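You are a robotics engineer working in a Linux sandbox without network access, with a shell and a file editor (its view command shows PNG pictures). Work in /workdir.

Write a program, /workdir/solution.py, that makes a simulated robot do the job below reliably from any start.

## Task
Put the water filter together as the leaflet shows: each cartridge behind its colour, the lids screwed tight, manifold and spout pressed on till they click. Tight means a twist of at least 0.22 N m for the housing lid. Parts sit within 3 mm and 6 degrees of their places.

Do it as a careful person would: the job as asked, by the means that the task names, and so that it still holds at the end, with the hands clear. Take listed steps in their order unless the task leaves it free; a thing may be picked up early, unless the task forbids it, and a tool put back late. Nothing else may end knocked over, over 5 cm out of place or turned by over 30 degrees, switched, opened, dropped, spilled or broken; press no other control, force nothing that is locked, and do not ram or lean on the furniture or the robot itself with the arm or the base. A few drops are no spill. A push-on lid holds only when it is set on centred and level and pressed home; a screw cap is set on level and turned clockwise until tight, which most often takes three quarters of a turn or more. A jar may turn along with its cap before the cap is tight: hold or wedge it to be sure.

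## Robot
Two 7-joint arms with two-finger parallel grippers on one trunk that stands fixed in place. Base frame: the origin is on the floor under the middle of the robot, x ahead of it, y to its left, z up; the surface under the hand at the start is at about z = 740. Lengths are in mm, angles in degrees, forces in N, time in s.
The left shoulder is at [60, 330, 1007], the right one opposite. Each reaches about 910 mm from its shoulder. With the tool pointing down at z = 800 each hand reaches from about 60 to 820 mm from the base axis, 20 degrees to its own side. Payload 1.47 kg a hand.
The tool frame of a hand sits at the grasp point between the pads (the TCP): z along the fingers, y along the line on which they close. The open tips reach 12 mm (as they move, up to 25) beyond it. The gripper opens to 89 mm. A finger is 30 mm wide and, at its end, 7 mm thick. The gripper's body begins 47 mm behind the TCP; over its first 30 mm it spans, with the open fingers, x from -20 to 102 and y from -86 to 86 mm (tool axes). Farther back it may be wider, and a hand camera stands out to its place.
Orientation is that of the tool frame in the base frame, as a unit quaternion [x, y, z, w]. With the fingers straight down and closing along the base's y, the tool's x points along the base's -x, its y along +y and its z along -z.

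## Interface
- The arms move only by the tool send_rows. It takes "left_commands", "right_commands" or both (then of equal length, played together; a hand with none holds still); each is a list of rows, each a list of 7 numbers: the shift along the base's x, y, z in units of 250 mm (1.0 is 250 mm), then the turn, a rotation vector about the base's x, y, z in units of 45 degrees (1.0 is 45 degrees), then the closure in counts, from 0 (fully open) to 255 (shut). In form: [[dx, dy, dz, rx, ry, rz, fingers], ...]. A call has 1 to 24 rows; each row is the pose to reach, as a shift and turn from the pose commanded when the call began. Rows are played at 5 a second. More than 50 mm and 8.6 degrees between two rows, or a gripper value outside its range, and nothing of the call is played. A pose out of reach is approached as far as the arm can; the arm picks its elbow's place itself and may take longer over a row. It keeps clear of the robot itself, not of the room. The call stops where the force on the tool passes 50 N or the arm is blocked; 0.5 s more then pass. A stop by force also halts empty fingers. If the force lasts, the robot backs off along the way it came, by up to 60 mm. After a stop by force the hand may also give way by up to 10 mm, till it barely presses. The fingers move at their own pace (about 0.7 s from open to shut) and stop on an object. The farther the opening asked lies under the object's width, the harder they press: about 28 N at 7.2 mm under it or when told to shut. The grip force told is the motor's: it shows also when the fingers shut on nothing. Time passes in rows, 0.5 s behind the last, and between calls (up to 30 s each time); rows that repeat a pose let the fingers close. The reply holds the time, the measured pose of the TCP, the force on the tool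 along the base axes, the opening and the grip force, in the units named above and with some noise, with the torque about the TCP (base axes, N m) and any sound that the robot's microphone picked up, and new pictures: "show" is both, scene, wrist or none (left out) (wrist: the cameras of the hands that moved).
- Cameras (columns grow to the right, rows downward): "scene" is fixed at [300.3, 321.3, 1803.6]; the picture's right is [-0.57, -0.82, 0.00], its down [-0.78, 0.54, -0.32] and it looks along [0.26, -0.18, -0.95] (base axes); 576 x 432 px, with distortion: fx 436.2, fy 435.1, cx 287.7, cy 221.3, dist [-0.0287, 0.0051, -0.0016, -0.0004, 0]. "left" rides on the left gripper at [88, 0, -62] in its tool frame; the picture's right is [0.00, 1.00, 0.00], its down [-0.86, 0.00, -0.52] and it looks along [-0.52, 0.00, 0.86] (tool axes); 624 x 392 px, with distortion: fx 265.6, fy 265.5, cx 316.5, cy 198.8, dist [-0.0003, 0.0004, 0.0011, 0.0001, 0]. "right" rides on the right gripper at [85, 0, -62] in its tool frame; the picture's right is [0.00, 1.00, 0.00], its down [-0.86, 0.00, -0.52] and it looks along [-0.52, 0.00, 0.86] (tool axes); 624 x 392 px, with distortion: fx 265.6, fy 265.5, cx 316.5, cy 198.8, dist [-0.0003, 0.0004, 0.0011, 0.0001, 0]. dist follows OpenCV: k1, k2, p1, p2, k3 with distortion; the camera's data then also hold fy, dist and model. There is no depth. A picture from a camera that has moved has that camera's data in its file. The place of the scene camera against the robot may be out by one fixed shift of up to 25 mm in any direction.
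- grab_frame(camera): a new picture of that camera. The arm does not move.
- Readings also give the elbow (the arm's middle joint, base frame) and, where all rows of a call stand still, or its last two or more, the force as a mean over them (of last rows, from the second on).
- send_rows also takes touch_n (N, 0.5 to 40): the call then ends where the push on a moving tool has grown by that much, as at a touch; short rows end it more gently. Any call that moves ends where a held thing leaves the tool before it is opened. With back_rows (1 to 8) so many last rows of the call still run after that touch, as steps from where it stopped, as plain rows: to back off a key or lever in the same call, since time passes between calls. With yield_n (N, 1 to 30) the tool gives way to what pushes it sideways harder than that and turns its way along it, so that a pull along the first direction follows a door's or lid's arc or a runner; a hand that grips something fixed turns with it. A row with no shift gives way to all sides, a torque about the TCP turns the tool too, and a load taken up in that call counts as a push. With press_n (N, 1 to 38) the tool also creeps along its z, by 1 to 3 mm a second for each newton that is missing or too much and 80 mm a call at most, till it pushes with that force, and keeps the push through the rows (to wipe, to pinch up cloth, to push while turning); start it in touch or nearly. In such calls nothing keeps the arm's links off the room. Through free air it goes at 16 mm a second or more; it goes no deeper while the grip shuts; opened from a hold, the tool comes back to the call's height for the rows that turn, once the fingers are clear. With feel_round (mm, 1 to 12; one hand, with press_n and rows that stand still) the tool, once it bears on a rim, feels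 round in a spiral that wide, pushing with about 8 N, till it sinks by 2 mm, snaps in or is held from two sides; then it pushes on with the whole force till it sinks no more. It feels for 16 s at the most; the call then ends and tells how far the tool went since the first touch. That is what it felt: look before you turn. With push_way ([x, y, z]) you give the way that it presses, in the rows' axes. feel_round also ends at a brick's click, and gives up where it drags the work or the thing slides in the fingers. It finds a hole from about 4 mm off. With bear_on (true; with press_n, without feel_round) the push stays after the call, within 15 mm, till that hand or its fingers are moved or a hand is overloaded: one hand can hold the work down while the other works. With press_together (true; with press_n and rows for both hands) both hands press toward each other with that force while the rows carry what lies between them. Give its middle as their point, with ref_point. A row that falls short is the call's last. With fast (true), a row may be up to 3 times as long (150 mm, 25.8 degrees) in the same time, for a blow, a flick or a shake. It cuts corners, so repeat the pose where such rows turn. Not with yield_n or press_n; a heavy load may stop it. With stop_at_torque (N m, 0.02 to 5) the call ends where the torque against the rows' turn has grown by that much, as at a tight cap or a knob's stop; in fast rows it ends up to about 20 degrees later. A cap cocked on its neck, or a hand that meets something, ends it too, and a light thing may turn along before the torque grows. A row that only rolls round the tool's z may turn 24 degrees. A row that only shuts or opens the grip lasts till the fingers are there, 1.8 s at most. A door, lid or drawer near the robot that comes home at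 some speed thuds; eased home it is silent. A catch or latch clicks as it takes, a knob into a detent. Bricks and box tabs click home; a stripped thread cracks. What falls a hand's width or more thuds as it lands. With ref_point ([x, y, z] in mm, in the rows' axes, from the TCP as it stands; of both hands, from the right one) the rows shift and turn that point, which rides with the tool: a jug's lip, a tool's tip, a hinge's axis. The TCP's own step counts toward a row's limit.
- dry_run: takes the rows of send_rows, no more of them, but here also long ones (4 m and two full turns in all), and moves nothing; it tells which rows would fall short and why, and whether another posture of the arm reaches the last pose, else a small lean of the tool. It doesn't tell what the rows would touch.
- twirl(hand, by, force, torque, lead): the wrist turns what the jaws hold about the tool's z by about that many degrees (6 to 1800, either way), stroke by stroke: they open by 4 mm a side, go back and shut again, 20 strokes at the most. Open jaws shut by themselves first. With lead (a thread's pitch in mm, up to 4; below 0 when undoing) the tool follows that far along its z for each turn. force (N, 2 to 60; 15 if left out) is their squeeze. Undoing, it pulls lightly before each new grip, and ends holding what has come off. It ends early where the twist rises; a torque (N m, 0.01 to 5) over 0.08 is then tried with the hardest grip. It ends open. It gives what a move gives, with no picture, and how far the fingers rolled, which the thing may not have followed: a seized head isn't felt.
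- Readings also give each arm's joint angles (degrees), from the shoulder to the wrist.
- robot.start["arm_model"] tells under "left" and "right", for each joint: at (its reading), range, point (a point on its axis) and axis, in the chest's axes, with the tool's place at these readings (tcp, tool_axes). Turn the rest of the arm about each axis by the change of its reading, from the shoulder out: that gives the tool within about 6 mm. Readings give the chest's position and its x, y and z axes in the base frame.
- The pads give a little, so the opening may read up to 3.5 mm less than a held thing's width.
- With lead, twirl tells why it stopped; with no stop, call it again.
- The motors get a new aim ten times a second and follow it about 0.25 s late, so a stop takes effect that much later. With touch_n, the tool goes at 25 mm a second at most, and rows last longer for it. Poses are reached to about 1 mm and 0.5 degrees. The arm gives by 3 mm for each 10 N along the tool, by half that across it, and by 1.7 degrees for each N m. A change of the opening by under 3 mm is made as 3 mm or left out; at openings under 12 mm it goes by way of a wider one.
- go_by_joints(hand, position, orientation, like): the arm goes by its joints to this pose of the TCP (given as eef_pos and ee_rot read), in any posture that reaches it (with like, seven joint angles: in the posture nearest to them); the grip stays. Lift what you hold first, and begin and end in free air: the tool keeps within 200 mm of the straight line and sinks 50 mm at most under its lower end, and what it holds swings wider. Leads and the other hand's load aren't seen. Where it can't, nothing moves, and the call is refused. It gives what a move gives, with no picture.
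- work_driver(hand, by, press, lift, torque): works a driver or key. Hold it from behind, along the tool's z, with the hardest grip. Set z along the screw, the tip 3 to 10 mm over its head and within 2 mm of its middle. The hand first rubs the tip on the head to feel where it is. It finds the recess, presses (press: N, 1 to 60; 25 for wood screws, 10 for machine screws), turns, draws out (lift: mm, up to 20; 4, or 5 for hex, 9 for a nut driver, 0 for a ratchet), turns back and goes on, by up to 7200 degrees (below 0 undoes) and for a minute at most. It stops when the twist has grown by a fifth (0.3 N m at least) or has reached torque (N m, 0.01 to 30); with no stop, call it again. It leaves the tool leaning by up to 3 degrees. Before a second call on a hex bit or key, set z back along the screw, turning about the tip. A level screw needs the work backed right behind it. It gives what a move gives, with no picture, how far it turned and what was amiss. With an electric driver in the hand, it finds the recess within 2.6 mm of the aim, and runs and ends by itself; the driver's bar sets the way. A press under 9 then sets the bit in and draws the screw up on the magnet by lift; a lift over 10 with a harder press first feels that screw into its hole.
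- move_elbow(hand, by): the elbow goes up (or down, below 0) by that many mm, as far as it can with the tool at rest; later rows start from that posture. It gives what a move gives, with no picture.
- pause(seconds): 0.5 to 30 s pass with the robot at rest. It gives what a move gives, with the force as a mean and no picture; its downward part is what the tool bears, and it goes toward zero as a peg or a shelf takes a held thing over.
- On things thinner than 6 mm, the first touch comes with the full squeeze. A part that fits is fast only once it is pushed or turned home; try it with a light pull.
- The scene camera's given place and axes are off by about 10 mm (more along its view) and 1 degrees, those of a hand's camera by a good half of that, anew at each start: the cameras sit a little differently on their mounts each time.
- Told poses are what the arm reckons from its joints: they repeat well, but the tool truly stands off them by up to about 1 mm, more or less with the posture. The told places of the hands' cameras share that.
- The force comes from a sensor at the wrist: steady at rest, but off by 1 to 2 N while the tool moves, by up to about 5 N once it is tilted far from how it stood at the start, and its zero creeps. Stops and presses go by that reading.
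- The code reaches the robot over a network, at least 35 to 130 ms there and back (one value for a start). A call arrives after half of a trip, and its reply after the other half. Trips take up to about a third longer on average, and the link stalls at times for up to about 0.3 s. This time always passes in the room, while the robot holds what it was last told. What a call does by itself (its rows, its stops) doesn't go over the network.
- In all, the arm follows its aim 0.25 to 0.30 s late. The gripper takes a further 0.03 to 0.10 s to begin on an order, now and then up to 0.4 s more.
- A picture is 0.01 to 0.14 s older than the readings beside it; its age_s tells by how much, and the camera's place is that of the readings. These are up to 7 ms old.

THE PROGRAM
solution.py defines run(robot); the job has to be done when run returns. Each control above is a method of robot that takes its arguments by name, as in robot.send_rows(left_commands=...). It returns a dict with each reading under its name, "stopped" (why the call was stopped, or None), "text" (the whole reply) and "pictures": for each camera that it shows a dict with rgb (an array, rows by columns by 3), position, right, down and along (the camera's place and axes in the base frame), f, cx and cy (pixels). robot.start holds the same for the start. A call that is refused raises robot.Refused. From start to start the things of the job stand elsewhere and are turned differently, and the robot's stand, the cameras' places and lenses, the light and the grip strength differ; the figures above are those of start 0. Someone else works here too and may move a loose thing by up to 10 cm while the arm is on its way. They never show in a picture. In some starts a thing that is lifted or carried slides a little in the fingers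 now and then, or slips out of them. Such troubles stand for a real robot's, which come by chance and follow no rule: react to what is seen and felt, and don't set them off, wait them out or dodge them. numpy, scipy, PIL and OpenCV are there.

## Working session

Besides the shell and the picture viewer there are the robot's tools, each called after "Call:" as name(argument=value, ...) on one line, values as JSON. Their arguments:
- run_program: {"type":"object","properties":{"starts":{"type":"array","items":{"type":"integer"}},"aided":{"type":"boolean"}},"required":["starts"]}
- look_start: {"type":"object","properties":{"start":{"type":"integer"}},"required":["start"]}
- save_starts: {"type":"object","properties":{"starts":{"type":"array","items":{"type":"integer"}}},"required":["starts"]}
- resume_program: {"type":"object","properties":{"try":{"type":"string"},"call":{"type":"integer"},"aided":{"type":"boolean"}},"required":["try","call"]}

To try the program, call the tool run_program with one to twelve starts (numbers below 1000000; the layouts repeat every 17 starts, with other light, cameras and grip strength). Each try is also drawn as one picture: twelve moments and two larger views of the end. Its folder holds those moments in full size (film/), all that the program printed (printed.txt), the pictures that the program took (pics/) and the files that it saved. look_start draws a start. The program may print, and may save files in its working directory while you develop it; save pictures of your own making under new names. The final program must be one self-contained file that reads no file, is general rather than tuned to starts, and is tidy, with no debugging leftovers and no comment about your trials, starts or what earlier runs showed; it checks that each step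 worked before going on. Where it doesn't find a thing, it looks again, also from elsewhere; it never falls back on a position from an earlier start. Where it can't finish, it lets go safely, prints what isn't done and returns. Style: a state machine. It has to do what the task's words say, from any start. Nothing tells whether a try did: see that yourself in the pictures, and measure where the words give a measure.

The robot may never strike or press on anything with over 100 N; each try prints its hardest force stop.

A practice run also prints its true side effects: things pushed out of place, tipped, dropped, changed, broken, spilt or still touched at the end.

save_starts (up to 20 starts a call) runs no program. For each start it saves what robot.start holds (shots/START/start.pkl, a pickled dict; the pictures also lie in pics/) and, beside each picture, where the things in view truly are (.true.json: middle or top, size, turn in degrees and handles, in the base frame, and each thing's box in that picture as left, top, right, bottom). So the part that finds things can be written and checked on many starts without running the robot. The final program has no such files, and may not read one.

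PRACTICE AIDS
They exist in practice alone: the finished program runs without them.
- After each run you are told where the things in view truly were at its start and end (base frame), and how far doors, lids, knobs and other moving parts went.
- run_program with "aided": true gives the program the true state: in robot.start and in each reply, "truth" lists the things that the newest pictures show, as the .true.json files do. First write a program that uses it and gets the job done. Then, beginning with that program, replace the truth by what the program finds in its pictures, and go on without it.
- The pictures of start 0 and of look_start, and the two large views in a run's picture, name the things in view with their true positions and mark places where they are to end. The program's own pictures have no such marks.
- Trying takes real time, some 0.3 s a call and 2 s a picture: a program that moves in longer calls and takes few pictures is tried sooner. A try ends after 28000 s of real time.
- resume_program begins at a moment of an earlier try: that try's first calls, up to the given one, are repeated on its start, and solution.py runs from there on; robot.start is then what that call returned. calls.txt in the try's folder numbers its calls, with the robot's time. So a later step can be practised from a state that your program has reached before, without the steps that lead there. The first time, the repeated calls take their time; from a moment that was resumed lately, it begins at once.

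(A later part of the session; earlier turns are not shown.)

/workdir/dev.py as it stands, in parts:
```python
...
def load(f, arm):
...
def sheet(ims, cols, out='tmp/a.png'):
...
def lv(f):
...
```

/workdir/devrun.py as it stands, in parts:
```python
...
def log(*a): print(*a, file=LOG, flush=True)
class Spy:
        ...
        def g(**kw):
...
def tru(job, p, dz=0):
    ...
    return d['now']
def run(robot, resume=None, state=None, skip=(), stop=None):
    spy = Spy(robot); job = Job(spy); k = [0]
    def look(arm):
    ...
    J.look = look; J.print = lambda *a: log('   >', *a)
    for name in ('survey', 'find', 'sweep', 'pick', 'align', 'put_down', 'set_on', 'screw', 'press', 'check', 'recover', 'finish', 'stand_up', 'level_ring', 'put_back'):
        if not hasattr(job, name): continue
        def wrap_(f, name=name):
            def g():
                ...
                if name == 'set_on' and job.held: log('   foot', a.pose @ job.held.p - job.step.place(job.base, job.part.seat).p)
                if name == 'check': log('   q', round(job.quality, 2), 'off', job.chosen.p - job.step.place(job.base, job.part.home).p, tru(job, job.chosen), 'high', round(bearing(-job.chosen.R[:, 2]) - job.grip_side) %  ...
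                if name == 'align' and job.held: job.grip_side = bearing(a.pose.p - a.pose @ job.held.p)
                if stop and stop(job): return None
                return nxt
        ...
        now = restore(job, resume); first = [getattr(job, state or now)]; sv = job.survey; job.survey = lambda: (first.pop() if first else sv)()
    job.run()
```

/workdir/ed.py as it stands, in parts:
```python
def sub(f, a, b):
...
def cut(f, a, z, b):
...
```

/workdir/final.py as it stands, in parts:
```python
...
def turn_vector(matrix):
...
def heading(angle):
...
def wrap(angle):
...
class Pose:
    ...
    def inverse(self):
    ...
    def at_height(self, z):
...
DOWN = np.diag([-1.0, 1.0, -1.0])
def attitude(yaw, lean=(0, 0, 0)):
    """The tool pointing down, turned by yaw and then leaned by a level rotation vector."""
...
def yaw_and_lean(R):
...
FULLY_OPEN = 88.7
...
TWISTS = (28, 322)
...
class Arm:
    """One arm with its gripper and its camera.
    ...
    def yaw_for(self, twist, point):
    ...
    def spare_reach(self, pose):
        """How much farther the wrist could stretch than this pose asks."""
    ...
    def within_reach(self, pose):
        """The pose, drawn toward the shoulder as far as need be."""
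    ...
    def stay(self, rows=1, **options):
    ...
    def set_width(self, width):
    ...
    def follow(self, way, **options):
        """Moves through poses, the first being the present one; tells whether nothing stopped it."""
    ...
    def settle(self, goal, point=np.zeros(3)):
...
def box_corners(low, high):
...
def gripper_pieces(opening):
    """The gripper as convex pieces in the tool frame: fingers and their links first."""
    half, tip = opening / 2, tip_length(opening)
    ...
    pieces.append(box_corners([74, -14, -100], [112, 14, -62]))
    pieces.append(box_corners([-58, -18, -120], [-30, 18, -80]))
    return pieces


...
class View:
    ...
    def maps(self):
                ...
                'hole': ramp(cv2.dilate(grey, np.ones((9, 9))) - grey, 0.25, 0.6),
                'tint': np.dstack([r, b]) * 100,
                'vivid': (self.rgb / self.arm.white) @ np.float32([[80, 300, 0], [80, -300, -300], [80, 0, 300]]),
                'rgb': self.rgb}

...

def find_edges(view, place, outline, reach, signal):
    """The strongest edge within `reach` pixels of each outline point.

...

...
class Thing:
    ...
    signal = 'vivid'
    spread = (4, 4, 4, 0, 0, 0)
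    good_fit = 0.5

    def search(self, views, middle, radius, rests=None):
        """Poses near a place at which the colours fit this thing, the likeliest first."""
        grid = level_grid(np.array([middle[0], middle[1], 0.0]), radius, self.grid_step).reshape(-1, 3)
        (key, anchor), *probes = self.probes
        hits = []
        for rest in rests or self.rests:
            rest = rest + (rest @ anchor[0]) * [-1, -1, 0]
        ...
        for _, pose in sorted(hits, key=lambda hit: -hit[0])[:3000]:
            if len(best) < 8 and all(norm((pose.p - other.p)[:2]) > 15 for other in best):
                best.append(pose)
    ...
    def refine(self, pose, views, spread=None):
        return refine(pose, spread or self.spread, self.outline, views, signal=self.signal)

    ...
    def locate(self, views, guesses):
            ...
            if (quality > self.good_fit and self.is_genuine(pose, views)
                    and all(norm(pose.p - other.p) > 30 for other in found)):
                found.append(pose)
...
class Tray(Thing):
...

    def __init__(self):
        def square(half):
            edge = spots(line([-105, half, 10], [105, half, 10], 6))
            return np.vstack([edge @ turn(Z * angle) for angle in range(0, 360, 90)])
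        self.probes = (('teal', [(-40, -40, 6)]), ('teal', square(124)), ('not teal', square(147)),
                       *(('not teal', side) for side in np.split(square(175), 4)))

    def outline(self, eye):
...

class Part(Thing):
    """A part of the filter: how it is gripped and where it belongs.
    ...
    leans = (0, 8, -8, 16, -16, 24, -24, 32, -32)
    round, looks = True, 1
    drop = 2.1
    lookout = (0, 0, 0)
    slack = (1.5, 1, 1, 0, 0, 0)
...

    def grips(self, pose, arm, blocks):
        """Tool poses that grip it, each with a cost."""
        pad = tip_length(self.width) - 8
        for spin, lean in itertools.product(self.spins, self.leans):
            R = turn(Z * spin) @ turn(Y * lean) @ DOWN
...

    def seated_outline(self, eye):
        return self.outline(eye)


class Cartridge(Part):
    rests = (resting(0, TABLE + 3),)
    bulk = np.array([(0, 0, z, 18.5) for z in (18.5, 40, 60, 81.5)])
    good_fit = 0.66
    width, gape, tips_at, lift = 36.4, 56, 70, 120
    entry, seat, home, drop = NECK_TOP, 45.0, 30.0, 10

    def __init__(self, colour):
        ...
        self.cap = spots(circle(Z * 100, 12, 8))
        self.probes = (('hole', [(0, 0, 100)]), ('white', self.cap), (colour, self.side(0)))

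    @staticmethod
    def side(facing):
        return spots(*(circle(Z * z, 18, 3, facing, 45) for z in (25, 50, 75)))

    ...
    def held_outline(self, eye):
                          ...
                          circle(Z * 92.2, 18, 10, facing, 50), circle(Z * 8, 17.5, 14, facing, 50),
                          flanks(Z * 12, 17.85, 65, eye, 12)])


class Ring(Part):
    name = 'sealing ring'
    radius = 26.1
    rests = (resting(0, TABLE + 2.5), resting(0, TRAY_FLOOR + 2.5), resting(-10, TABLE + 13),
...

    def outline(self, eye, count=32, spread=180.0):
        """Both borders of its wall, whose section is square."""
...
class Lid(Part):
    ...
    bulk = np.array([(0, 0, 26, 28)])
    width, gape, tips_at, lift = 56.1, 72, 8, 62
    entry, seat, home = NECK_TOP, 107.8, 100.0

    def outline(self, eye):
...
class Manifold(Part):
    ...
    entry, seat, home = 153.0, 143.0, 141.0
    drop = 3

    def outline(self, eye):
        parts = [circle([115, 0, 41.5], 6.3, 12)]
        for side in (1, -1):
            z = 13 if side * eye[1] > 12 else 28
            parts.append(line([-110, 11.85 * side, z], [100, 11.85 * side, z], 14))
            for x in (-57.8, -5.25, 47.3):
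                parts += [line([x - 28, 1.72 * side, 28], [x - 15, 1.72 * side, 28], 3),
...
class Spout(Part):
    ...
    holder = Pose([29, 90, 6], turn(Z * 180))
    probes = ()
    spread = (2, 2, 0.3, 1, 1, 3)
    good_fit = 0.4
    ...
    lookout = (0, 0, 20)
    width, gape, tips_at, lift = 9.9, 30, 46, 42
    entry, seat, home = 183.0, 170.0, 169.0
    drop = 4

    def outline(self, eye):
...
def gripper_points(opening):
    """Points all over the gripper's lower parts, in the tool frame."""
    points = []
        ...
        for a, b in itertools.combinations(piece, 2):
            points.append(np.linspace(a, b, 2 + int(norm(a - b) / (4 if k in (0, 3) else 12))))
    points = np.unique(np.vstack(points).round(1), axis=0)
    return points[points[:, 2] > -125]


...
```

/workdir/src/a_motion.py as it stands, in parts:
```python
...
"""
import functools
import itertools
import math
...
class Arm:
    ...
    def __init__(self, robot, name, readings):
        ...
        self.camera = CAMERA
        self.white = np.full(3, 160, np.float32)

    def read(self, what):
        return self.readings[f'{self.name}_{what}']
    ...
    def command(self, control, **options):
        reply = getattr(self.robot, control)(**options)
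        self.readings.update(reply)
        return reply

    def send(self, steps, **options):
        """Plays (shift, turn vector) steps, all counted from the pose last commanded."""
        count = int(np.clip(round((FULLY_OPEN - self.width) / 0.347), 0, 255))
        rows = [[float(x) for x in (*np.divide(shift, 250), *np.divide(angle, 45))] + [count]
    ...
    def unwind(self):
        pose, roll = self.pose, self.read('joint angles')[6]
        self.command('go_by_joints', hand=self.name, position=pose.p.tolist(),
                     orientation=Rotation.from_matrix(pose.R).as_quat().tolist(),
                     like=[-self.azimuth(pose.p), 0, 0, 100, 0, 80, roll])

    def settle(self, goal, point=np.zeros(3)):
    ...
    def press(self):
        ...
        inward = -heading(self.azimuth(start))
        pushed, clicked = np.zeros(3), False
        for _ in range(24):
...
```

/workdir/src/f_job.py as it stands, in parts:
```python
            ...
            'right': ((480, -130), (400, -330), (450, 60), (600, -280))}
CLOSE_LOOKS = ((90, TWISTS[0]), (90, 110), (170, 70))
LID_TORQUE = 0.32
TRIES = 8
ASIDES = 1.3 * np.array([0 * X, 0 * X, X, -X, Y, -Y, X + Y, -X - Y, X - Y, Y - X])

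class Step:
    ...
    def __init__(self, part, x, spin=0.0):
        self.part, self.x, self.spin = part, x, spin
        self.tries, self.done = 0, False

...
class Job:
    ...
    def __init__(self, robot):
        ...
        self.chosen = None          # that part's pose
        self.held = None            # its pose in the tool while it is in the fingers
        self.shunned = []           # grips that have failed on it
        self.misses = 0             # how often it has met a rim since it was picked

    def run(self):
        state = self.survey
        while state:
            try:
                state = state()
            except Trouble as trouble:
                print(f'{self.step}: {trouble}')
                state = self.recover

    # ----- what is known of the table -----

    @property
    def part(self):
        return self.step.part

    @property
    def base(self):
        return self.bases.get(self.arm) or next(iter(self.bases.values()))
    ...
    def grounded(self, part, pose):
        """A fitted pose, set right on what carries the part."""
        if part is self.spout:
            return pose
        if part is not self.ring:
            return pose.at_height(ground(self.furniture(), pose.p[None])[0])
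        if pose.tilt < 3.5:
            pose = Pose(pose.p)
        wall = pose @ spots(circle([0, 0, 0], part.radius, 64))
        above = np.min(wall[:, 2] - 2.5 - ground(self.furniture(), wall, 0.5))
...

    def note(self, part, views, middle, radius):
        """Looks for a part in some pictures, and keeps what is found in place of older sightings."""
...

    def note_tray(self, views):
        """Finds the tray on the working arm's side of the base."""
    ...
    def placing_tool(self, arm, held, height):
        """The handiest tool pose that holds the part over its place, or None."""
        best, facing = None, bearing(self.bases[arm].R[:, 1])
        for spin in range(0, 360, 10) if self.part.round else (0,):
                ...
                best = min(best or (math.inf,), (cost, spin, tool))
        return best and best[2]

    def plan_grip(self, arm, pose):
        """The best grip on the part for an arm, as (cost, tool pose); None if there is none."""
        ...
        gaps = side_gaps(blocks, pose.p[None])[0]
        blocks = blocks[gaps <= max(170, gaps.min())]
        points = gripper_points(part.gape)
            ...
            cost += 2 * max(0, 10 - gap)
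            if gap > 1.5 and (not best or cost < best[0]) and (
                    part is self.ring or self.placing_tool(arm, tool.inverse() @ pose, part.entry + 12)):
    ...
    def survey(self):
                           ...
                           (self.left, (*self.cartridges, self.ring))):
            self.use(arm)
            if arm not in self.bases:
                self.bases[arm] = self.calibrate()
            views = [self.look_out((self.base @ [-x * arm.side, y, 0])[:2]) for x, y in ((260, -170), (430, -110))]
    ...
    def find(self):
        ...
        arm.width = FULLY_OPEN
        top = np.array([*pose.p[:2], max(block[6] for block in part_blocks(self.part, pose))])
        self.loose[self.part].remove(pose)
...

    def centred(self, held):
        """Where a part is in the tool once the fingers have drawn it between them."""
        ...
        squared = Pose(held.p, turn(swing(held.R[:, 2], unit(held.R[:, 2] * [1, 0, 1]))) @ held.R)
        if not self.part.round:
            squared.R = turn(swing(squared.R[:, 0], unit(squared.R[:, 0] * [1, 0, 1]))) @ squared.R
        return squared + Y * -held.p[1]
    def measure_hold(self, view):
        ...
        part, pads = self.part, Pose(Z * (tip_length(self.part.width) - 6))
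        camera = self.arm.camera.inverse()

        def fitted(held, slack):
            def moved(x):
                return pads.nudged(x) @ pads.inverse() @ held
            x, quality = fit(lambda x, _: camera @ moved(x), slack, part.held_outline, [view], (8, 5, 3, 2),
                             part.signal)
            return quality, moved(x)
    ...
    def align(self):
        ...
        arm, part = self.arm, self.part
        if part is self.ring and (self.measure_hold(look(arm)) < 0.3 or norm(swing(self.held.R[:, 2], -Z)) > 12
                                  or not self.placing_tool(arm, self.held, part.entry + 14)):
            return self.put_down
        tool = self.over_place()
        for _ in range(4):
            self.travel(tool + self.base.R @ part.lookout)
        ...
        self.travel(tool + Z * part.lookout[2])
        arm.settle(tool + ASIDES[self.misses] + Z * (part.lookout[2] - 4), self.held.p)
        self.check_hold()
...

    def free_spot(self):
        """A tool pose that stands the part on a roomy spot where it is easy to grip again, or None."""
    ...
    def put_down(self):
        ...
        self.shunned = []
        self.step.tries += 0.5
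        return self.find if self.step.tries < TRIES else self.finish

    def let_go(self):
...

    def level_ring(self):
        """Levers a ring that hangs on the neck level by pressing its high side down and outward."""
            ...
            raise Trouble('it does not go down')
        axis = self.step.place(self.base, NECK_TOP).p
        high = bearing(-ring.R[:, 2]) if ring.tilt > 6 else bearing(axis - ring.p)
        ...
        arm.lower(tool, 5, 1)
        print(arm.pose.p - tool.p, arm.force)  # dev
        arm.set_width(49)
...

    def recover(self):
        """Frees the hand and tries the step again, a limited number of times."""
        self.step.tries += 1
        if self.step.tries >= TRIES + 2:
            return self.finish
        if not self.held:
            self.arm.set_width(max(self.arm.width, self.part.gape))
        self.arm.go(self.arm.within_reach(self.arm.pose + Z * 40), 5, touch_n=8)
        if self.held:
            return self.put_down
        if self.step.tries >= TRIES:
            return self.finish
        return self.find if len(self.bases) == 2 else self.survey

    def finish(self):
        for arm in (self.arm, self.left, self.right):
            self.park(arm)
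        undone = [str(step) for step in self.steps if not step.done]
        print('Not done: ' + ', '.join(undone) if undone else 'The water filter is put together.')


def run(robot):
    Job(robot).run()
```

View /workdir/tmp/a.png

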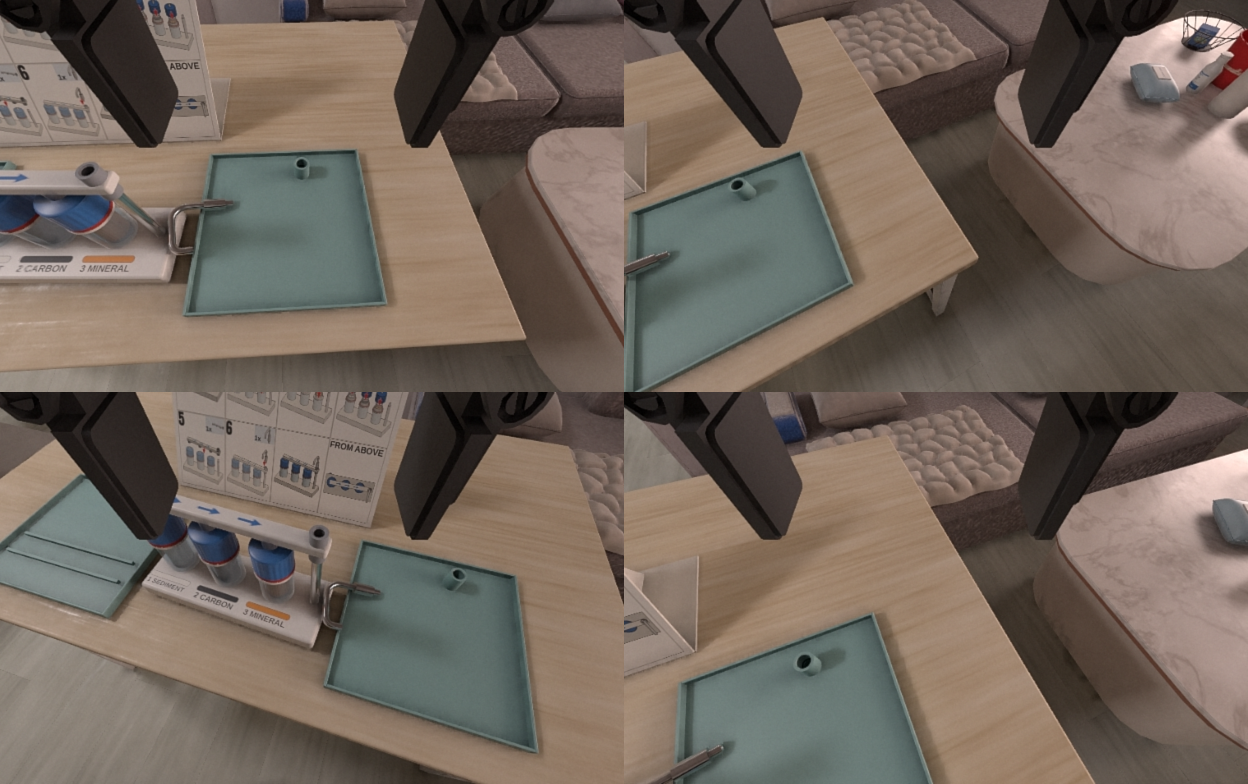

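```bash
cd /workdir && cp -r src tmp/src_036 && cat ed.py && cat > /tmp/e1.py <<'E'
from ed import *
# ---- motion
sub('a','import functools\n','import contextlib\nimport functools\n')
sub('a',"""        self.white = np.full(3, 160, np.float32)
""","""        self.white = np.full(3, 160, np.float32)
        self.clicked = False
""")
sub('a',"""        reply = getattr(self.robot, control)(**options)
        self.readings.update(reply)
""","""        try:
            reply = getattr(self.robot, control)(**options)
        except self.robot.Refused as refusal:
            raise Trouble(f'the robot refused a move ({refusal})') from refusal
        self.readings.update(reply)
        self.clicked |= any(sound in str(reply.get('heard')) for sound in ('snap', 'click'))
""")
sub('a',"""        self.command('go_by_joints', hand=self.name, position=pose.p.tolist(),
                     orientation=Rotation.from_matrix(pose.R).as_quat().tolist(),
                     like=[-self.azimuth(pose.p), 0, 0, 100, 0, 80, roll])
""","""        with contextlib.suppress(Trouble):
            self.command('go_by_joints', hand=self.name, position=pose.p.tolist(),
                         orientation=Rotation.from_matrix(pose.R).as_quat().tolist(),
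                         like=[-self.azimuth(pose.p), 0, 0, 100, 0, 80, roll])
""")
s=open('src/a_motion.py').read()
s=s[:s.index("        pushed, clicked = np.zeros(3), False")]+'''        pushed = np.zeros(3)
        for _ in range(24):
            force = self.force - rest
            if self.clicked or norm(force) > 44 or start[2] - self.pose.p[2] > 12:
                break
            step = force * [0.4, 0.4, 0] + 0.43 * inward - 3 * Z
            pushed += step
            if self.send([(step, np.zeros(3))] * 2)['stopped']:
                return
        self.send([(self.pose.p - start - pushed, np.zeros(3))] * 2)
'''
open('src/a_motion.py','w').write(s)
# ---- vision
sub('b',"""    pieces.append(box_corners([-58, -18, -120], [-30, 18, -80]))
""","""    pieces.append(box_corners([-58, -18, -120], [-30, 18, -80]))
    pieces.append(box_corners([-50, -50, -330], [50, 50, -160]))
""")
sub('b','"""The gripper as convex pieces in the tool frame: fingers and their links first."""','"""The gripper and the wrist as convex pieces in the tool frame: fingers and their links first."""')
sub('b',"""                'tint': np.dstack([r, b]) * 100,
""","""                'metal': cv2.dilate(ramp(cv2.morphologyEx(grey, cv2.MORPH_BLACKHAT, np.ones((17, 17))), 0.2, 0.45),
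                                    np.ones((5, 5))),
""")
sub('b',"""def find_edges(view""",'''def cylinder(radius, height, eye):
    """The border of an upright cylinder against what lies behind it."""
    ends = [circle(Z * z, radius, 12, bearing(eye) + 180 * beyond, 65)
            for z, beyond in ((0, eye[2] < 0), (height, eye[2] > height))]
    return np.vstack([*ends, flanks(Z * 5, radius, height - 10, eye, round(height / 7))])


def find_edges(view''')
# ---- plan
sub('e','''    """Points all over the gripper's lower parts, in the tool frame."""''','''    """Points all over the gripper, in the tool frame."""''')
sub('e',"""            points.append(np.linspace(a, b, 2 + int(norm(a - b) / (4 if k in (0, 3) else 12))))
    points = np.unique(np.vstack(points).round(1), axis=0)
    return points[points[:, 2] > -125]
""","""            points.append(np.linspace(a, b, 2 + int(norm(a - b) / (4 if k in (0, 3) else 12 if k < 9 else 30))))
    return np.unique(np.vstack(points).round(1), axis=0)
""")
# ---- parts
sub('d',"""    spread = (4, 4, 4, 0, 0, 0)
    good_fit = 0.5

    def search(self, views, middle, radius, rests=None):""","""    spread = (4, 4, 4, 0, 0, 0)
    reaches = (5, 3, 2, 1.5)
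    good_fit = 0.5
    most_guesses = 8

    def differ(self, a, b):
        return norm((a.p - b.p)[:2]) > 15

    def search(self, views, middle, radius):""")
sub('d',"for rest in rests or self.rests:","for rest in self.rests:")
sub('d',"if len(best) < 8 and all(norm((pose.p - other.p)[:2]) > 15 for other in best):","if len(best) < self.most_guesses and all(self.differ(pose, other) for other in best):")
sub('d',"self.outline, views, signal=self.signal)","self.outline, views, reaches=self.reaches, signal=self.signal)")
sub('d',"""class Part(Thing):""",'''class Fallen(Thing):
    """How a part looks when it lies on its side or leans on something."""
    grid_step, yaw_step = 5.0, 12
    spread = (5, 5, 5, 6, 6, 6)
    reaches = (10, 6, 4, 2, 1.5)
    most_guesses = 30

    def __init__(self, part, attitudes, probes):
        self.outline, self.signal, self.probes = part.fallen_outline, part.signal, probes
        self.rests = [Pose(Z * (TABLE + rise - (part.skin @ R.T)[:, 2].min()), R)
                      for R in attitudes for rise in (0, 10, 30)]

    def differ(self, a, b):
        return norm(a.p - b.p) > 15 or a.R[:, 2] @ b.R[:, 2] < 0.9


class Part(Thing):''')
sub('d','''    def grips(self, pose, arm, blocks):
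        """Tool poses that grip it, each with a cost."""
        pad = tip_length(self.width) - 8
''','''    def aspect(self, pose):
        """What it looks like in a pose."""
        return self.fallen if pose.tilt > 5 else self

    def grips(self, pose, arm, blocks):
        """Tool poses that grip it, each with a cost."""
        return self.side_grips(pose, blocks) if pose.tilt > 40 else self.top_grips(pose)

    def side_grips(self, pose, blocks):
        """Grips across the waist of a part that lies, leaning as far toward its top as need be to stand it up."""
        axis, waist = pose.R[:, 2], pose @ (Z * self.waist)
        tips = gripper_pieces(self.gape)[0] * [[[1, 1, 1]], [[1, -1, 1]]]
        for lean, side in itertools.product(range(-56, 57, 8), (1, -1)):
            across = side * unit(np.cross(Z, axis))
            up = turn(across * lean) @ Z
            tool = Pose(waist + up * (tip_length(self.width) - 8), np.c_[np.cross(up, across), across, -up])
            points = tool @ tips.reshape(-1, 3)
            rise = max(0, np.max(ground(blocks, points, 2) + 1.5 - points[:, 2]))
            if points[:, 2].min() + rise < waist[2] - 5:
                yield tool + Z * rise, 0.5 * abs(lean) + 0.6 * norm(swing(up, axis)) + rise

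    def top_grips(self, pose):
        pad = tip_length(self.width) - 8
''')
sub('d','''    def seated_outline(self, eye):
        return self.outline(eye)

''','''    def seated_outline(self, eye):
        return self.outline(eye)

    def fallen_outline(self, eye):
        return self.outline(eye)

''')
sub('d',"""    width, gape, tips_at, lift = 36.4, 56, 70, 120
""","""    width, gape, tips_at, waist, lift = 36.4, 56, 70, 84, 120
""")
sub('d',"""(colour, self.side(0)))
""","""(colour, self.side(0)))
        self.fallen = Fallen(self, [turn(Y * tip) for tip in range(20, 131, 10)],
                             ((colour, [(-18, 0, 50)]), (colour, self.side(180)),
                              ('white', [(-18, 0, 4)]), ('white', [(-18, 0, 96)])))
""")
sub('d',"""                          flanks(Z * 12, 17.85, 65, eye, 12)])
""","""                          flanks(Z * 12, 17.85, 65, eye, 12)])

    def fallen_outline(self, eye):
        hole = [circle(Z * 100.7, 4.7, 12)] if eye[2] > 130 else []
        return np.vstack([cylinder(17.9, 100, eye), *hole, *(circle(Z * z, 18, 6, bearing(eye), 50) for z in (8, 92.2))])
""")
sub('d',"""    def outline(self, eye, count=32, spread=180.0):""","""    def __init__(self):
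        self.fallen = Fallen(self, [turn(Y * -tip) for tip in range(0, 61, 12)], self.probes)

    def aspect(self, pose):
        return self

    def outline(self, eye, count=32, spread=180.0):""")
sub('d',"""    width, gape, tips_at, lift = 56.1, 72, 8, 62
    entry, seat, home = NECK_TOP, 107.8, 100.0
""","""    width, gape, tips_at, waist, lift = 56.1, 72, 8, 23, 62
    entry, seat, home = NECK_TOP, 107.8, 100.0

    def __init__(self):
        shell = spots(circle(Z * 6, 23, 6), circle(Z * 32, 23, 6))
        self.fallen = Fallen(self, [turn(Y * tip) for tip in range(15, 166, 15)],
                             (('blue', [(0, 0, 19)]), ('blue', shell)))

    def fallen_outline(self, eye):
        nipple = [flanks(Z * 43, 5, 8, eye, 4)] if eye[2] > 0 else []
        return np.vstack([cylinder(28, 38, eye), *nipple])
""")
sub('d',"""    drop = 3

""","""    drop = 3

    def __init__(self):
        self.fallen = Fallen(self, [turn(Y * tip) @ turn(X * roll) for tip in range(-12, 13, 6) for roll in (-20, 0, 20)],
                             self.probes)
        self.fallen.yaw_step = 3

""")
sub('d',"""    width, gape, tips_at, lift = 9.9, 30, 46, 42
    entry, seat, home = 183.0, 170.0, 169.0
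    drop = 4
""","""    width, gape, tips_at, waist, lift = 9.9, 32, 46, 30, 42
    entry, seat, home = 183.0, 170.0, 169.0
    drop = 9

    def __init__(self):
        attitudes = [turn(X * (side + tip)) @ turn(Z * roll)
                     for side in (90, -90) for tip in (-16, 0, 16) for roll in (-32, -16, 0, 16, 32)]
        self.fallen = Fallen(self, attitudes, (('metal', [(0, 0, 70)]), ('metal', [(0, 0, z) for z in (8, 22, 36, 55)]),
                                               ('metal', self.tube[9:18:2, :3]), ('metal', self.tube[19::2, :3])))

    def is_gripped(self, opening):
        return 6.5 < opening < 21
""")
E
python /tmp/e1.py && python -c "import src.e_plan as e; print(len(e.gripper_points(30)))"
```

```text
def sub(f, a, b):
    f = [g for g in __import__('glob').glob('/workdir/src/%s_*.py' % f)][0] if len(f) == 1 else f
    t = open(f).read(); assert t.count(a) == 1, (f, a, t.count(a)); open(f, 'w').write(t.replace(a, b))
def cut(f, a, z, b):
    f = [g for g in __import__('glob').glob('/workdir/src/%s_*.py' % f)][0] if len(f) == 1 else f
    t = open(f).read(); assert t.count(a) == 1, (f, a, t.count(a)); i = t.index(a); j = t.index(z, i + 1) if z else len(t); open(f, 'w').write(t[:i] + b + t[j:])
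1321
```

```bash
cd /workdir && cat > /tmp/e2.py <<'E'
from ed import *
sub('d',"""    most_guesses = 8

""",'''    most_guesses = 8
    centre = np.zeros(3)

    def gap(self, a, b):
        return norm(a @ self.centre - b @ self.centre)

''')
sub('d',"all(norm(pose.p - other.p) > 30 for other in found)","all(self.gap(pose, other) > 30 for other in found)")
sub('d',"self.outline, self.signal, self.probes = part.fallen_outline, part.signal, probes","self.outline, self.signal, self.centre, self.probes = part.fallen_outline, part.signal, part.centre, probes")
sub('d',"return norm(a.p - b.p) > 15 or a.R","return self.gap(a, b) > 15 or a.R")
sub('d',"""    @property
    def height(self):""","""    @property
    def centre(self):
        return self.bulk[:, :3].mean(0)

    @property
    def height(self):""")
sub('d',"""    probes = ()
    spread = (2, 2, 0.3""","""    probes = (('metal', [(0, 0, 70)]), ('metal', [(0, 0, z) for z in (8, 22, 36, 55)]),
              ('metal', tube[9:18:2, :3]), ('metal', tube[19::2, :3]))
    spread = (2, 2, 0.3""")
cut('d',"        self.fallen = Fallen(self, attitudes, (('metal'","\n    def is_gripped","        self.fallen = Fallen(self, attitudes, self.probes)\n")

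sub('f',"CLOSE_LOOKS = ((90, TWISTS[0]), (90, 110), (170, 70))","CLOSE_LOOKS = ((90, TWISTS[0]), (90, 110), (130, 210), (170, 300))")
sub('f',"TRIES = 8\n","MOST_SETBACKS = 16\n")
sub('f',"        self.tries, self.done = 0, False","        self.setbacks, self.fast, self.done = 0, False, False")
sub('f',"""        self.misses = 0             # how often it has met a rim since it was picked
""","""        self.misses = 0             # how often it has met a rim since it was picked
        self.lost_at = None         # where it was last, if it has gone astray
""")
cut('f',"    def run(self):","    # ----- what is known",'''    def run(self):
        setbacks = (self.recover, self.put_down, self.lift_off, self.level_ring, self.regrip)
        state = self.survey
        while state != self.finish:
            self.step.setbacks += state in setbacks
            try:
                state = state() if self.step.setbacks < MOST_SETBACKS else self.finish
            except Trouble as trouble:
                print(f'{self.step}: {trouble}')
                state = self.recover
        self.finish()

''')
cut('f',"        if part is self.spout:\n            return pose\n","        if pose.tilt < 3.5:",'''        if part is not self.ring:
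            height = ground(self.furniture(), pose.p[None])[0]
            stands = part is not self.spout and pose.tilt < 5 and abs(height - pose.p[2]) < 10
            return pose.at_height(height) if stands else pose
''')
cut('f',"    def note(self, part, views, middle, radius):","    def note_tray",'''    def note(self, part, views, middle, radius, fallen=False):
        """Looks for a part in some pictures, and keeps what is found in place of older sightings."""
        if part is self.spout:
            guesses = [self.trays[self.right] @ part.holder] if self.right in self.trays else []
        else:
            guesses = part.search(views, middle, radius)
        found = part.locate(views, guesses)
        if fallen:
            found += [pose for pose in part.fallen.locate(views, part.fallen.search(views, middle, radius))
                      if all(part.gap(pose, other) > 30 for other in found)]
        found = [self.grounded(part, pose) for pose in found]
        self.loose[part] = found + [pose for pose in self.loose[part]
                                    if all(part.gap(pose, new) > 30 for new in found)]
        return found

''')
sub('f',"""            self.held = None
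            raise Trouble('it slipped""","""            self.held, self.lost_at = None, self.arm.pose @ self.held @ self.part.centre
            raise Trouble('it slipped""")
cut('f',"        best, facing = None, bearing(self.bases[arm].R[:, 1])","    def plan_grip",'''        options, facing = [], bearing(self.bases[arm].R[:, 1])
        lean = norm(swing(held.R[:, 2], -Z))
        for spin in range(0, 360, 10) if self.part.round else (0,):
            tool = self.step.place(self.bases[arm], height, spin) @ held.inverse()
            if lean < 58 and in_range(arm, tool):
                cost = abs(wrap(yaw_and_lean(tool.R)[0] - facing)) + 3 * max(0, 15 - arm.spare_reach(tool))
                options.append((cost, spin, tool))
        points = gripper_points(self.part.gape)
        points = points[points[:, 2] < -20]
        for _, _, tool in sorted(options):
            if lean < 20 or room(self.obstacles(), (tool + Z * (self.part.seat - height)) @ points) > 8:
                return tool
        return None

''')
sub('f',"blocks = blocks[gaps <= max(170, gaps.min())]","blocks = blocks[gaps <= max(170 if pose.tilt < 40 else 400, gaps.min())]")
cut('f',"            if gap > 1.5 and (not best","        return best\n",'''            if gap > 1.5:
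                if part is not self.ring and not self.placing_tool(arm, tool.inverse() @ pose, part.entry + 12):
                    cost += 100
                best = (cost, tool) if not best or cost < best[0] else best
''')
cut('f',"        top = np.array([*pose.p[:2], max(","    def centred",'''        top = np.array([*(pose @ part.centre)[:2], max(block[6] for block in part_blocks(part, pose))])
        self.loose[part].remove(pose)
        self.views = []
        for k, (rise, twist) in enumerate(CLOSE_LOOKS, 1):
            self.travel(self.over(self.hover(top + Z * rise, twist + 7 * (self.step.setbacks % 4))))
            self.views.append(look(arm))
            if k >= part.looks:
                for new in self.note(part, self.views, top, 140, fallen=k == len(CLOSE_LOOKS)):
                    if part.gap(new, pose) < 30:
                        self.chosen = new
                        return self.pick
        raise Trouble('it is not where it was seen')

    def seek(self):
        """Looks from all round for a part that has gone astray."""
        point, self.lost_at = self.lost_at, None
        if norm((point - self.step.place(self.base, 0).p)[:2]) < 45 and self.sight_in_place():
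            return self.check
        self.arm.width = FULLY_OPEN
        views = []
        for twist in (30, 120, 210, 300):
            self.travel(self.over(self.hover([*point[:2], 980], twist)))
            views.append(look(self.arm))
        self.note(self.part, views, point, 250, fallen=True)
        return self.find

    def sweep(self):
        """Looks all over the table for the part."""
        first = self.left if self.part in (*self.cartridges, self.ring) else self.right
        for arm in (first, self.right if first is self.left else self.left):
            self.use(arm)
            views = []
            for x, y in LOOKOUTS[arm.name]:
                views.append(self.look_out((x - 25 * (self.step.setbacks % 3), y)))
                if arm not in self.trays:
                    self.note_tray(views[-1:])
                self.note(self.part, views[-1:], [x + 120, y], 380)
            self.note(self.part, views, [600, 300 * arm.side], 420, fallen=True)
            if self.loose[self.part]:
                return self.find
        raise Trouble('it is nowhere to be seen')

    def pick(self):
        """Grips the chosen part, after a last look from just above, and lifts it."""
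        arm, part, pose = self.arm, self.part, self.chosen
        plan = self.plan_grip(arm, pose)
        if not plan:
            raise Trouble('there is no way to grip it')
        tool, aspect = plan[1], part.aspect(pose)
        self.travel(self.above(tool, pose))
        view = look(arm)
        if (aspect.refine(pose, [view], (1, 1, 1, 1, 1, 1))[1] < 0.6 * part.good_fit
                or not aspect.is_genuine(pose, [view])):
            raise Trouble('it is not where it was seen')
        grip = pose.inverse() @ tool
        pose = self.grounded(part, aspect.refine(pose, self.views + [view])[0])
        tool = pose @ grip if part is not self.ring and aspect is part else Pose((pose @ grip).p, tool.R)
        self.shunned.append(tool)
        self.grasp(tool, pose)
        self.loose[part].remove(self.chosen)
        self.misses, arm.clicked = 0, False
        self.go(arm.pose + Z * part.lift)
        return self.align

    def above(self, tool, pose):
        """A gripping pose, raised till the fingers are over the part."""
        top = max(block[6] for block in part_blocks(self.part, pose))
        return self.arm.within_reach(tool + Z * (top + 12 - np.min((tool @ gripper_points(self.part.gape))[:, 2])))

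    def grasp(self, tool, pose):
        arm, part = self.arm, self.part
        arm.set_width(part.gape)
        arm.settle(self.above(tool, pose))
        if part is self.ring:
            arm.settle(tool + tool.R[:, 2] * -9)
            missing = arm.lower(tool + tool.R[:, 2] * 1.5, 2, 1.2) - 1.5
        else:
            missing = arm.lower(tool, 3, 4)
        if missing > 2.5:
            raise Trouble('the fingers met something on their way down')
        arm.set_width(0)
        if not part.is_gripped(arm.opening):
            raise Trouble('the fingers did not close on it')
        self.held = self.centred(arm.pose.inverse() @ pose)

''')
sub('f',"""        self.use(arm)
        arm.width = FULLY_OPEN
        top =""","""        self.use(arm)
        arm.width, part = FULLY_OPEN, self.part
        top =""")
sub('f',"        if not self.part.round:\n            squared.R","        if self.part is self.manifold:\n            squared.R")
sub('f',"""            x, quality = fit(lambda x, _: camera @ moved(x), slack, part.held_outline, [view], (8, 5, 3, 2),
                             part.signal)""","""            x, quality = fit(lambda x, _: camera @ moved(x), slack, outline, [view], (8, 5, 3, 2), part.signal)""")
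sub('f',"""        camera = self.arm.camera.inverse()

""","""        camera = self.arm.camera.inverse()
        outline = part.held_outline if norm(swing(self.held.R[:, 2], -Z)) < 30 else part.fallen_outline

""")
cut('f',"        if part is self.ring and (self.measure_hold(look(arm))","        tool = self.over_place()\n        for",'''        if part is self.ring and (self.measure_hold(look(arm)) < 0.3 or norm(swing(self.held.R[:, 2], -Z)) > 12):
            return self.put_down
        if not self.placing_tool(arm, self.held, part.entry + 14):
            return self.put_down
''')
sub('f',"ASIDES[self.misses]","ASIDES[self.misses % len(ASIDES)]")
cut('f',"    def free_spot(self):","    def level_ring",'''    def free_places(self):
        """Roomy places within easy reach, the best first."""
        blocks = np.array(self.obstacles())
        tall = blocks[blocks[:, 6] > TRAY_FLOOR]
        places = [tray @ [x, y, TRAY_FLOOR - TABLE] for tray in self.trays.values()
                  for x, y in itertools.product(range(-90, 91, 30), repeat=2)]
        places += [self.base @ [x, 115, 0] for x in range(-120, 121, 30)]

        def worth(place):
            return (min(side_gaps(tall, place[None]).min(), 70) - 0.02 * norm(place - self.arm.pose.p)
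                    + min(0, self.arm.spare_reach(Pose(place + Z * 60, DOWN)) - 30))

        return sorted(places, key=worth, reverse=True)[:40]

    def parking_tool(self):
        """A tool pose that stands the part on a free place, or else lays it there with its top toward the arm."""
        arm, part, blocks = self.arm, self.part, np.array(self.obstacles())
        skin, hand = self.held @ part.skin, gripper_points(part.gape)
        axis = DOWN @ self.held.R[:, 2]
        axes = (Z, heading(bearing(axis)))
        for wanted, place in itertools.product(axes[::-1] if part is self.spout else axes, self.free_places()):
            lean = swing(axis, wanted)
            toward = arm.azimuth(place) + 180 - bearing(axis) if wanted is not Z else arm.yaw_for(90, place)
            for yaw in sorted(range(-180, 180, 30), key=abs) if norm(lean) < 50 else ():
                tool = Pose(R=turn(Z * (toward + yaw)) @ turn(lean) @ DOWN)
                lowest, lowest_of_hand = (tool @ skin)[:, 2].min(), (tool @ hand)[:, 2].min()
                tool += place - (tool @ self.held @ part.centre) * [1, 1, 0] - Z * min(lowest, lowest_of_hand)
                if (lowest < lowest_of_hand + 5 and in_range(arm, tool + Z * 30)
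                        and room(blocks, tool @ np.vstack([hand, skin])) > 8):
                    return tool
        raise Trouble('there is no place to put it down')

    def put_down(self):
        """Puts the part down on a free place, to grip it anew."""
        tool = self.parking_tool()
        self.travel(tool + Z * 22)
        self.arm.lower(tool + Z * -5, 2)
        self.check_hold()
        self.loose[self.part].append(self.grounded(self.part, self.arm.pose @ self.held))
        self.let_go()
        self.shunned = []
        return self.find

    def let_go(self):
        self.arm.set_width(self.part.gape)
        self.held = None
        self.go(self.arm.within_reach(self.arm.pose + Z * 30))

    def height_held(self):
        """The height of the held part's foot above the table."""
        return (self.arm.pose @ self.held.p)[2] - TABLE

    def set_on(self):
        """Lowers the part onto its place by feel."""
        arm, part = self.arm, self.part
        seat = arm.pose + Z * (part.seat - self.height_held())
        if part is self.ring:
            arm.lower(seat + Z * -2, 2, 1.5)
            self.check_hold()
            return self.release
        arm.lower(seat + Z * max(part.entry - part.seat - 10, -2), 3)
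        self.check_hold()
        if part is self.spout and self.height_held() > part.seat + part.drop:
            arm.stay(3, press_n=8, feel_round=5, push_way=[0, 0, -1])
            return self.press
        if self.height_held() < part.entry - 2.5:
            arm.lower(arm.pose.at_height(seat.p[2] - 2), 6, 4)
        self.check_hold()
        return self.lift_off if self.height_held() > part.seat + part.drop else self.fastening()

    def fastening(self):
        return {self.lid: self.screw, self.manifold: self.press, self.spout: self.press}.get(self.part, self.release)

    def lift_off(self):
        """Lifts a part that has not gone home, to try again a little to the side, unless it is held there."""
        self.misses += 1
        free = self.arm.go(self.arm.pose + Z * (self.part.entry + 14 - self.height_held()), 3, touch_n=7)
        self.check_hold()
        return self.align if free else self.fastening()

    def release(self):
        self.let_go()
        return self.check

    def screw(self):
        """Turns the lid till it is tight; one that is held askew is first gripped anew."""
        arm = self.arm
        if norm(yaw_and_lean(arm.pose.R)[1]) > 1.5 or norm(self.held.p[:2]) > 1.5:
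            return self.release
        self.held = None
        reply = arm.command('twirl', hand=arm.name, by=1100, force=25, torque=LID_TORQUE, lead=3)
        self.step.fast = 'torque asked' in str(reply['stopped'])
        return self.release

    def press(self):
        self.arm.press()
        self.check_hold()
        self.step.fast = self.arm.clicked
        return self.release if self.step.fast else self.lift_off

    def sight_in_place(self):
        """The part's pose on or just over its place, as seen from both sides; None if it is not there."""
        arm, part = self.arm, self.part
        arm.width = FULLY_OPEN
        point = self.step.place(self.base, part.home + max(part.height + 55, 100)).p
        tool = Pose(point, attitude(self.facing_labels(point)))
        near = np.array([-55, 100, 0] if part is self.ring else [0, 50, 0])
        for shift in (near, np.array([-25, 75, -10]), np.array([15, 30, -25])):
            views = []
            for side in (1, -1):
                self.travel(self.over(tool @ Pose(shift * [1, side, 1])))
                views.append(look(arm))
            self.note_base(views[-1])
            home = self.step.place(self.base, part.home)
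            spread = (2, 2, 2, 2, 2, 0 if part.round else 2)
            pose, quality = max((refine(guess, spread, part.seated_outline, views, signal=part.signal)
                                 for guess in part.landings(home)), key=lambda fitted: fitted[1])
            self.quality = quality  # dev
            if quality > part.seated_fit:
                return pose
        return None

    def check(self):
        """Looks whether the part is home, and chooses the remedy if it is not."""
        part, step = self.part, self.step
        self.chosen = self.sight_in_place()
        home = step.place(self.base, part.home).p
        if not self.chosen:
            self.lost_at = home
            raise Trouble('it is not in its place')
        if self.chosen.p[2] > home[2] + 3.5 or self.chosen.tilt > 6:
            return self.level_ring if part is self.ring else self.regrip
        if not step.fast and self.fastening() != self.release:
            return self.regrip
        step.done = True
        return self.next_step

    def regrip(self):
        """Takes hold of a part that stands on its place but is not yet fast."""
        pose = Pose(self.chosen.p, self.step.place(self.base, 0).R)
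        grips = [(cost + 0.02 * self.arm.twist(tool), k, tool)
                 for k, (tool, cost) in enumerate(self.part.top_grips(pose)) if in_range(self.arm, tool)]
        if not grips:
            raise Trouble('there is no way to grip it')
        tool = min(grips)[2]
        self.travel(self.above(tool, pose))
        self.grasp(tool, pose)
        return self.lift_off if self.fastening() == self.release else self.fastening()

''')
cut('f',"        self.step.tries += 0.5\n        if self.step.tries >= TRIES:\n            raise Trouble('it does not go down')","        axis = self.step.place","")
s=open('src/f_job.py').read()
s=''.join(l for l in s.splitlines(True) if 'print(arm.pose.p - tool.p' not in l)
open('src/f_job.py','w').write(s)
cut('f',"    def recover(self):","\n\ndef run(robot)",'''    def recover(self):
        """Frees the hand, so that the step can be tried again."""
        if not self.held:
            self.arm.set_width(max(self.arm.width, self.part.gape))
        self.arm.go(self.arm.within_reach(self.arm.pose + Z * 40), 5, touch_n=8)
        self.check_hold()
        if self.held:
            return self.put_down
        if len(self.bases) < 2:
            return self.survey
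        return self.find if self.lost_at is None else self.seek

    def finish(self):
        """Sets down whatever is still held, takes the hands away and reports."""
        if self.held:
            with contextlib.suppress(Trouble):
                self.put_down()
        if self.held:
            with contextlib.suppress(Trouble):
                self.arm.lower(self.arm.pose.at_height(TABLE + 30), 3, 4)
                self.let_go()
        for arm in (self.arm, self.left, self.right):
            with contextlib.suppress(Trouble):
                self.park(arm)
        undone = [str(step) for step in self.steps if not step.done]
        print('Not done: ' + ', '.join(undone) if undone else 'The water filter is put together.')
''')
sub('d',"""    round, looks = True, 1
""","""    round, looks = True, 1
    seated_fit = 0.42
""")
sub('d',"""    def is_gripped(self, opening):
        return abs(opening - self.width) < 3.5
""",'''    def is_gripped(self, opening):
        return abs(opening - self.width) < 3.5

    def landings(self, home):
        """Poses in which it may be found once it has been set on."""
        return [home, home + Z * (self.seat - self.home)]
''')
sub('d',"""    def is_gripped(self, opening):
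        return 2.5 < opening < 12
""",'''    def is_gripped(self, opening):
        return 2.5 < opening < 12

    def landings(self, home):
        hanging = [Pose(home.p + Z * 10, turn(21 * heading(angle))) for angle in range(0, 360, 45)]
        return [home, home + Z * 17, *hanging]
''')
# dev
sub('devrun.py',"'screw', 'press', 'check', 'recover', 'finish', 'stand_up', 'level_ring', 'put_back')","'screw', 'press', 'check', 'recover', 'finish', 'level_ring', 'seek', 'regrip', 'lift_off')")
sub('devrun.py',"if name == 'check': log(","if name == 'seek': log('   loose', [(q.p.round().tolist(), round(q.tilt), tru(job, q)) for q in job.loose[job.part]])\n                if name == 'check': log(")
sub('devrun.py',"if stop and stop(job): return None","if stop and stop(job): return job.finish")
sub('devrun.py',"def run(robot, resume=None, state=None, skip=(), stop=None):\n    spy = Spy(robot); job = Job(spy); k = [0]","""def run(robot, resume=None, state=None, skip=(), stop=None, drop=(), goon=False):
    spy = Spy(robot); job = Job(spy); k = [0]
    rng = np.random.default_rng(int(1000 * abs(robot.start['left_eef_pos'][0]) + robot.start['pictures']['left']['rgb'].sum()) % 2 ** 31)
    todrop = [job.steps[i] for i in drop]; follow = Arm.follow
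    def dropping(arm, way, **kw):
        if job.now == 'align' and job.held and job.step in todrop and len(way) > 4:
            todrop.remove(job.step); n = int(rng.integers(2, len(way) - 1)); a = max(0, n - 4)
            if a: follow(arm, way[:a + 1])
            st = way[a]; leg = way[a + 1:n + 2]; c = int((FULLY_OPEN - job.part.gape - 8) / 0.347)
            rows = [[*map(float, (q.p - st.p) / 250), *map(float, turn_vector(q.R @ st.R.T) / 45), 255 if i < len(leg) - 2 else c] for i, q in enumerate(leg)]
            arm.command('send_rows', **{arm.name + '_commands': rows + rows[-1:] * 2}); log('   DROPPED at', arm.pose.p, n, len(way))
            arm.set_width(0); return False
        return follow(arm, way, **kw)
    Arm.follow = dropping""")
sub('devrun.py',"    job.run()","""    job.run()
    while goon and any(not s.done for s in job.steps):
        log('   GAVE UP', job.step); job.steps.remove(job.step); job.lost_at = None; job.survey = job.next_step
        job.step = Step(job.part, job.step.x); job.run()""")
E
python /tmp/e2.py && cat > t7.py <<'E'
# pick verification and seated-fit statistics on saved views
from dev import *
import collections, sys
P={p.name:p for p in [Cartridge('white'),Cartridge('black'),Cartridge('orange'),Ring(),Lid(),Manifold(),Spout()]}
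for d in sorted(glob.glob('runs/035_start*')):
    out=[]
    for j in sorted(glob.glob(d+'/j*_pick.pk')):
        J=pickle.load(open(j,'rb')); n=int(j.split('/j')[1][:4])
        f=[g for g in glob.glob(d+'/v*_pick_*') if 0<int(g.split('/v')[1][:4])-n<6]
        if not f: continue
        v=lv(sorted(f)[0]); p=P[v.part]; pose=J['chosen']
        out.append(f"{v.part[:2]} {p.refine(pose,[v],(1,)*6)[1]:.2f} {min(agreement([v],c,(pose@np.array(x))[None])[0] for c,x in p.probes):.2f}{'' if p.is_genuine(pose,[v]) else '!'}")
    print(d[-2:],' | '.join(out))
E
python t7.py
```

```text
10 wh 1.00 1.00 | bl 0.98 0.96 | or 0.94 0.68 | se 0.95 1.00 | se 0.98 1.00 | se 1.00 1.00 | se 0.94 1.00 | li 0.96 0.60 | li 0.97 1.00 | li 0.99 0.65 | ma 0.76 1.00 | sp 0.61 0.05!
13 wh 0.83 0.93 | bl 0.88 0.96 | or 0.88 1.00 | se 0.78 1.00 | se 0.95 1.00 | se 0.92 1.00 | li 0.84 0.80 | li 0.97 1.00 | li 0.96 0.60 | ma 0.88 1.00 | sp 0.73 0.35!
14 wh 0.96 0.81 | bl 0.96 0.94 | or 0.98 0.70 | se 0.92 1.00 | se 1.00 1.00 | se 0.92 1.00 | li 0.96 0.80 | li 0.39 0.00! | li 0.99 0.80 | li 0.94 0.93 | ma 0.84 1.00 | sp 0.85 0.00!
16 wh 1.00 0.98 | bl 0.96 0.94 | or 0.98 1.00 | se 0.94 1.00 | se 0.91 1.00 | se 0.89 1.00 | li 0.93 0.80 | li 0.93 0.80 | li 0.96 0.80 | ma 0.97 1.00 | sp 0.82 0.00!
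t2 wh 0.87 0.89 | bl 0.94 0.99 | or 0.94 1.00 | se 1.00 1.00 | se 1.00 1.00 | se 0.95 1.00 | li 0.90 1.00 | li 0.96 0.80 | li 0.96 1.00 | ma 1.00 0.00! | sp 0.62 0.00!
t3 wh 0.90 1.00 | bl 0.83 0.90 | or 0.96 0.97 | se 0.78 1.00 | se 0.95 1.00 | se 0.86 1.00 | li 0.83 0.95 | li 0.84 0.80 | li 0.94 1.00 | ma 0.97 0.00! | sp 0.62 0.25!
t8 wh 0.94 0.83 | bl 1.00 0.99 | or 0.94 0.60 | se 0.95 1.00 | se 1.00 1.00 | se 0.97 1.00 | se 1.00 1.00 | se 0.97 1.00 | li 0.97 0.80 | li 0.89 0.73 | li 0.97 1.00 | ma 0.98 0.00! | sp 0.83 0.04!
t9 wh 0.94 0.82 | bl 0.92 0.74 | or 0.98 0.86 | se 0.84 1.00 | se 0.84 1.00 | se 0.92 1.00 | li 0.93 0.80 | li 0.93 0.80 | li 0.94 0.62 | ma 0.85 1.00 | sp 0.85 0.25!
```

```bash
cd /workdir && python - <<'E'
from ed import *
sub('f',"""        if (aspect.refine(pose, [view], (1, 1, 1, 1, 1, 1))[1] < 0.6 * part.good_fit
                or not aspect.is_genuine(pose, [view])):
""","""        if aspect.refine(pose, [view], (1, 1, 1, 1, 1, 1))[1] < 0.85 * aspect.good_fit:
""")
from dev import *
fs=sorted(glob.glob('runs/035_start14/v*find_spout.pkl'))+sorted(glob.glob('runs/033_start15/v040[7]*pkl'))
ims=[]
for f in fs:
    v=lv(f)
    g=np.log(cv2.GaussianBlur(v.rgb,(0,0),.5)[...,1]/v.arm.white[1]+.02)
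    m=ramp(cv2.morphologyEx(g,cv2.MORPH_BLACKHAT,np.ones((33,33))),.2,.45)
    ims+= [cv2.resize(np.ascontiguousarray(v.raw[::-1,::-1,::-1]),None,fx=.8,fy=.8), cv2.resize(cv2.cvtColor((m[::-1,::-1]*255).astype(np.uint8),cv2.COLOR_GRAY2BGR),None,fx=.8,fy=.8)]
sheet(ims,2)
E
```

```text
(no output)
```

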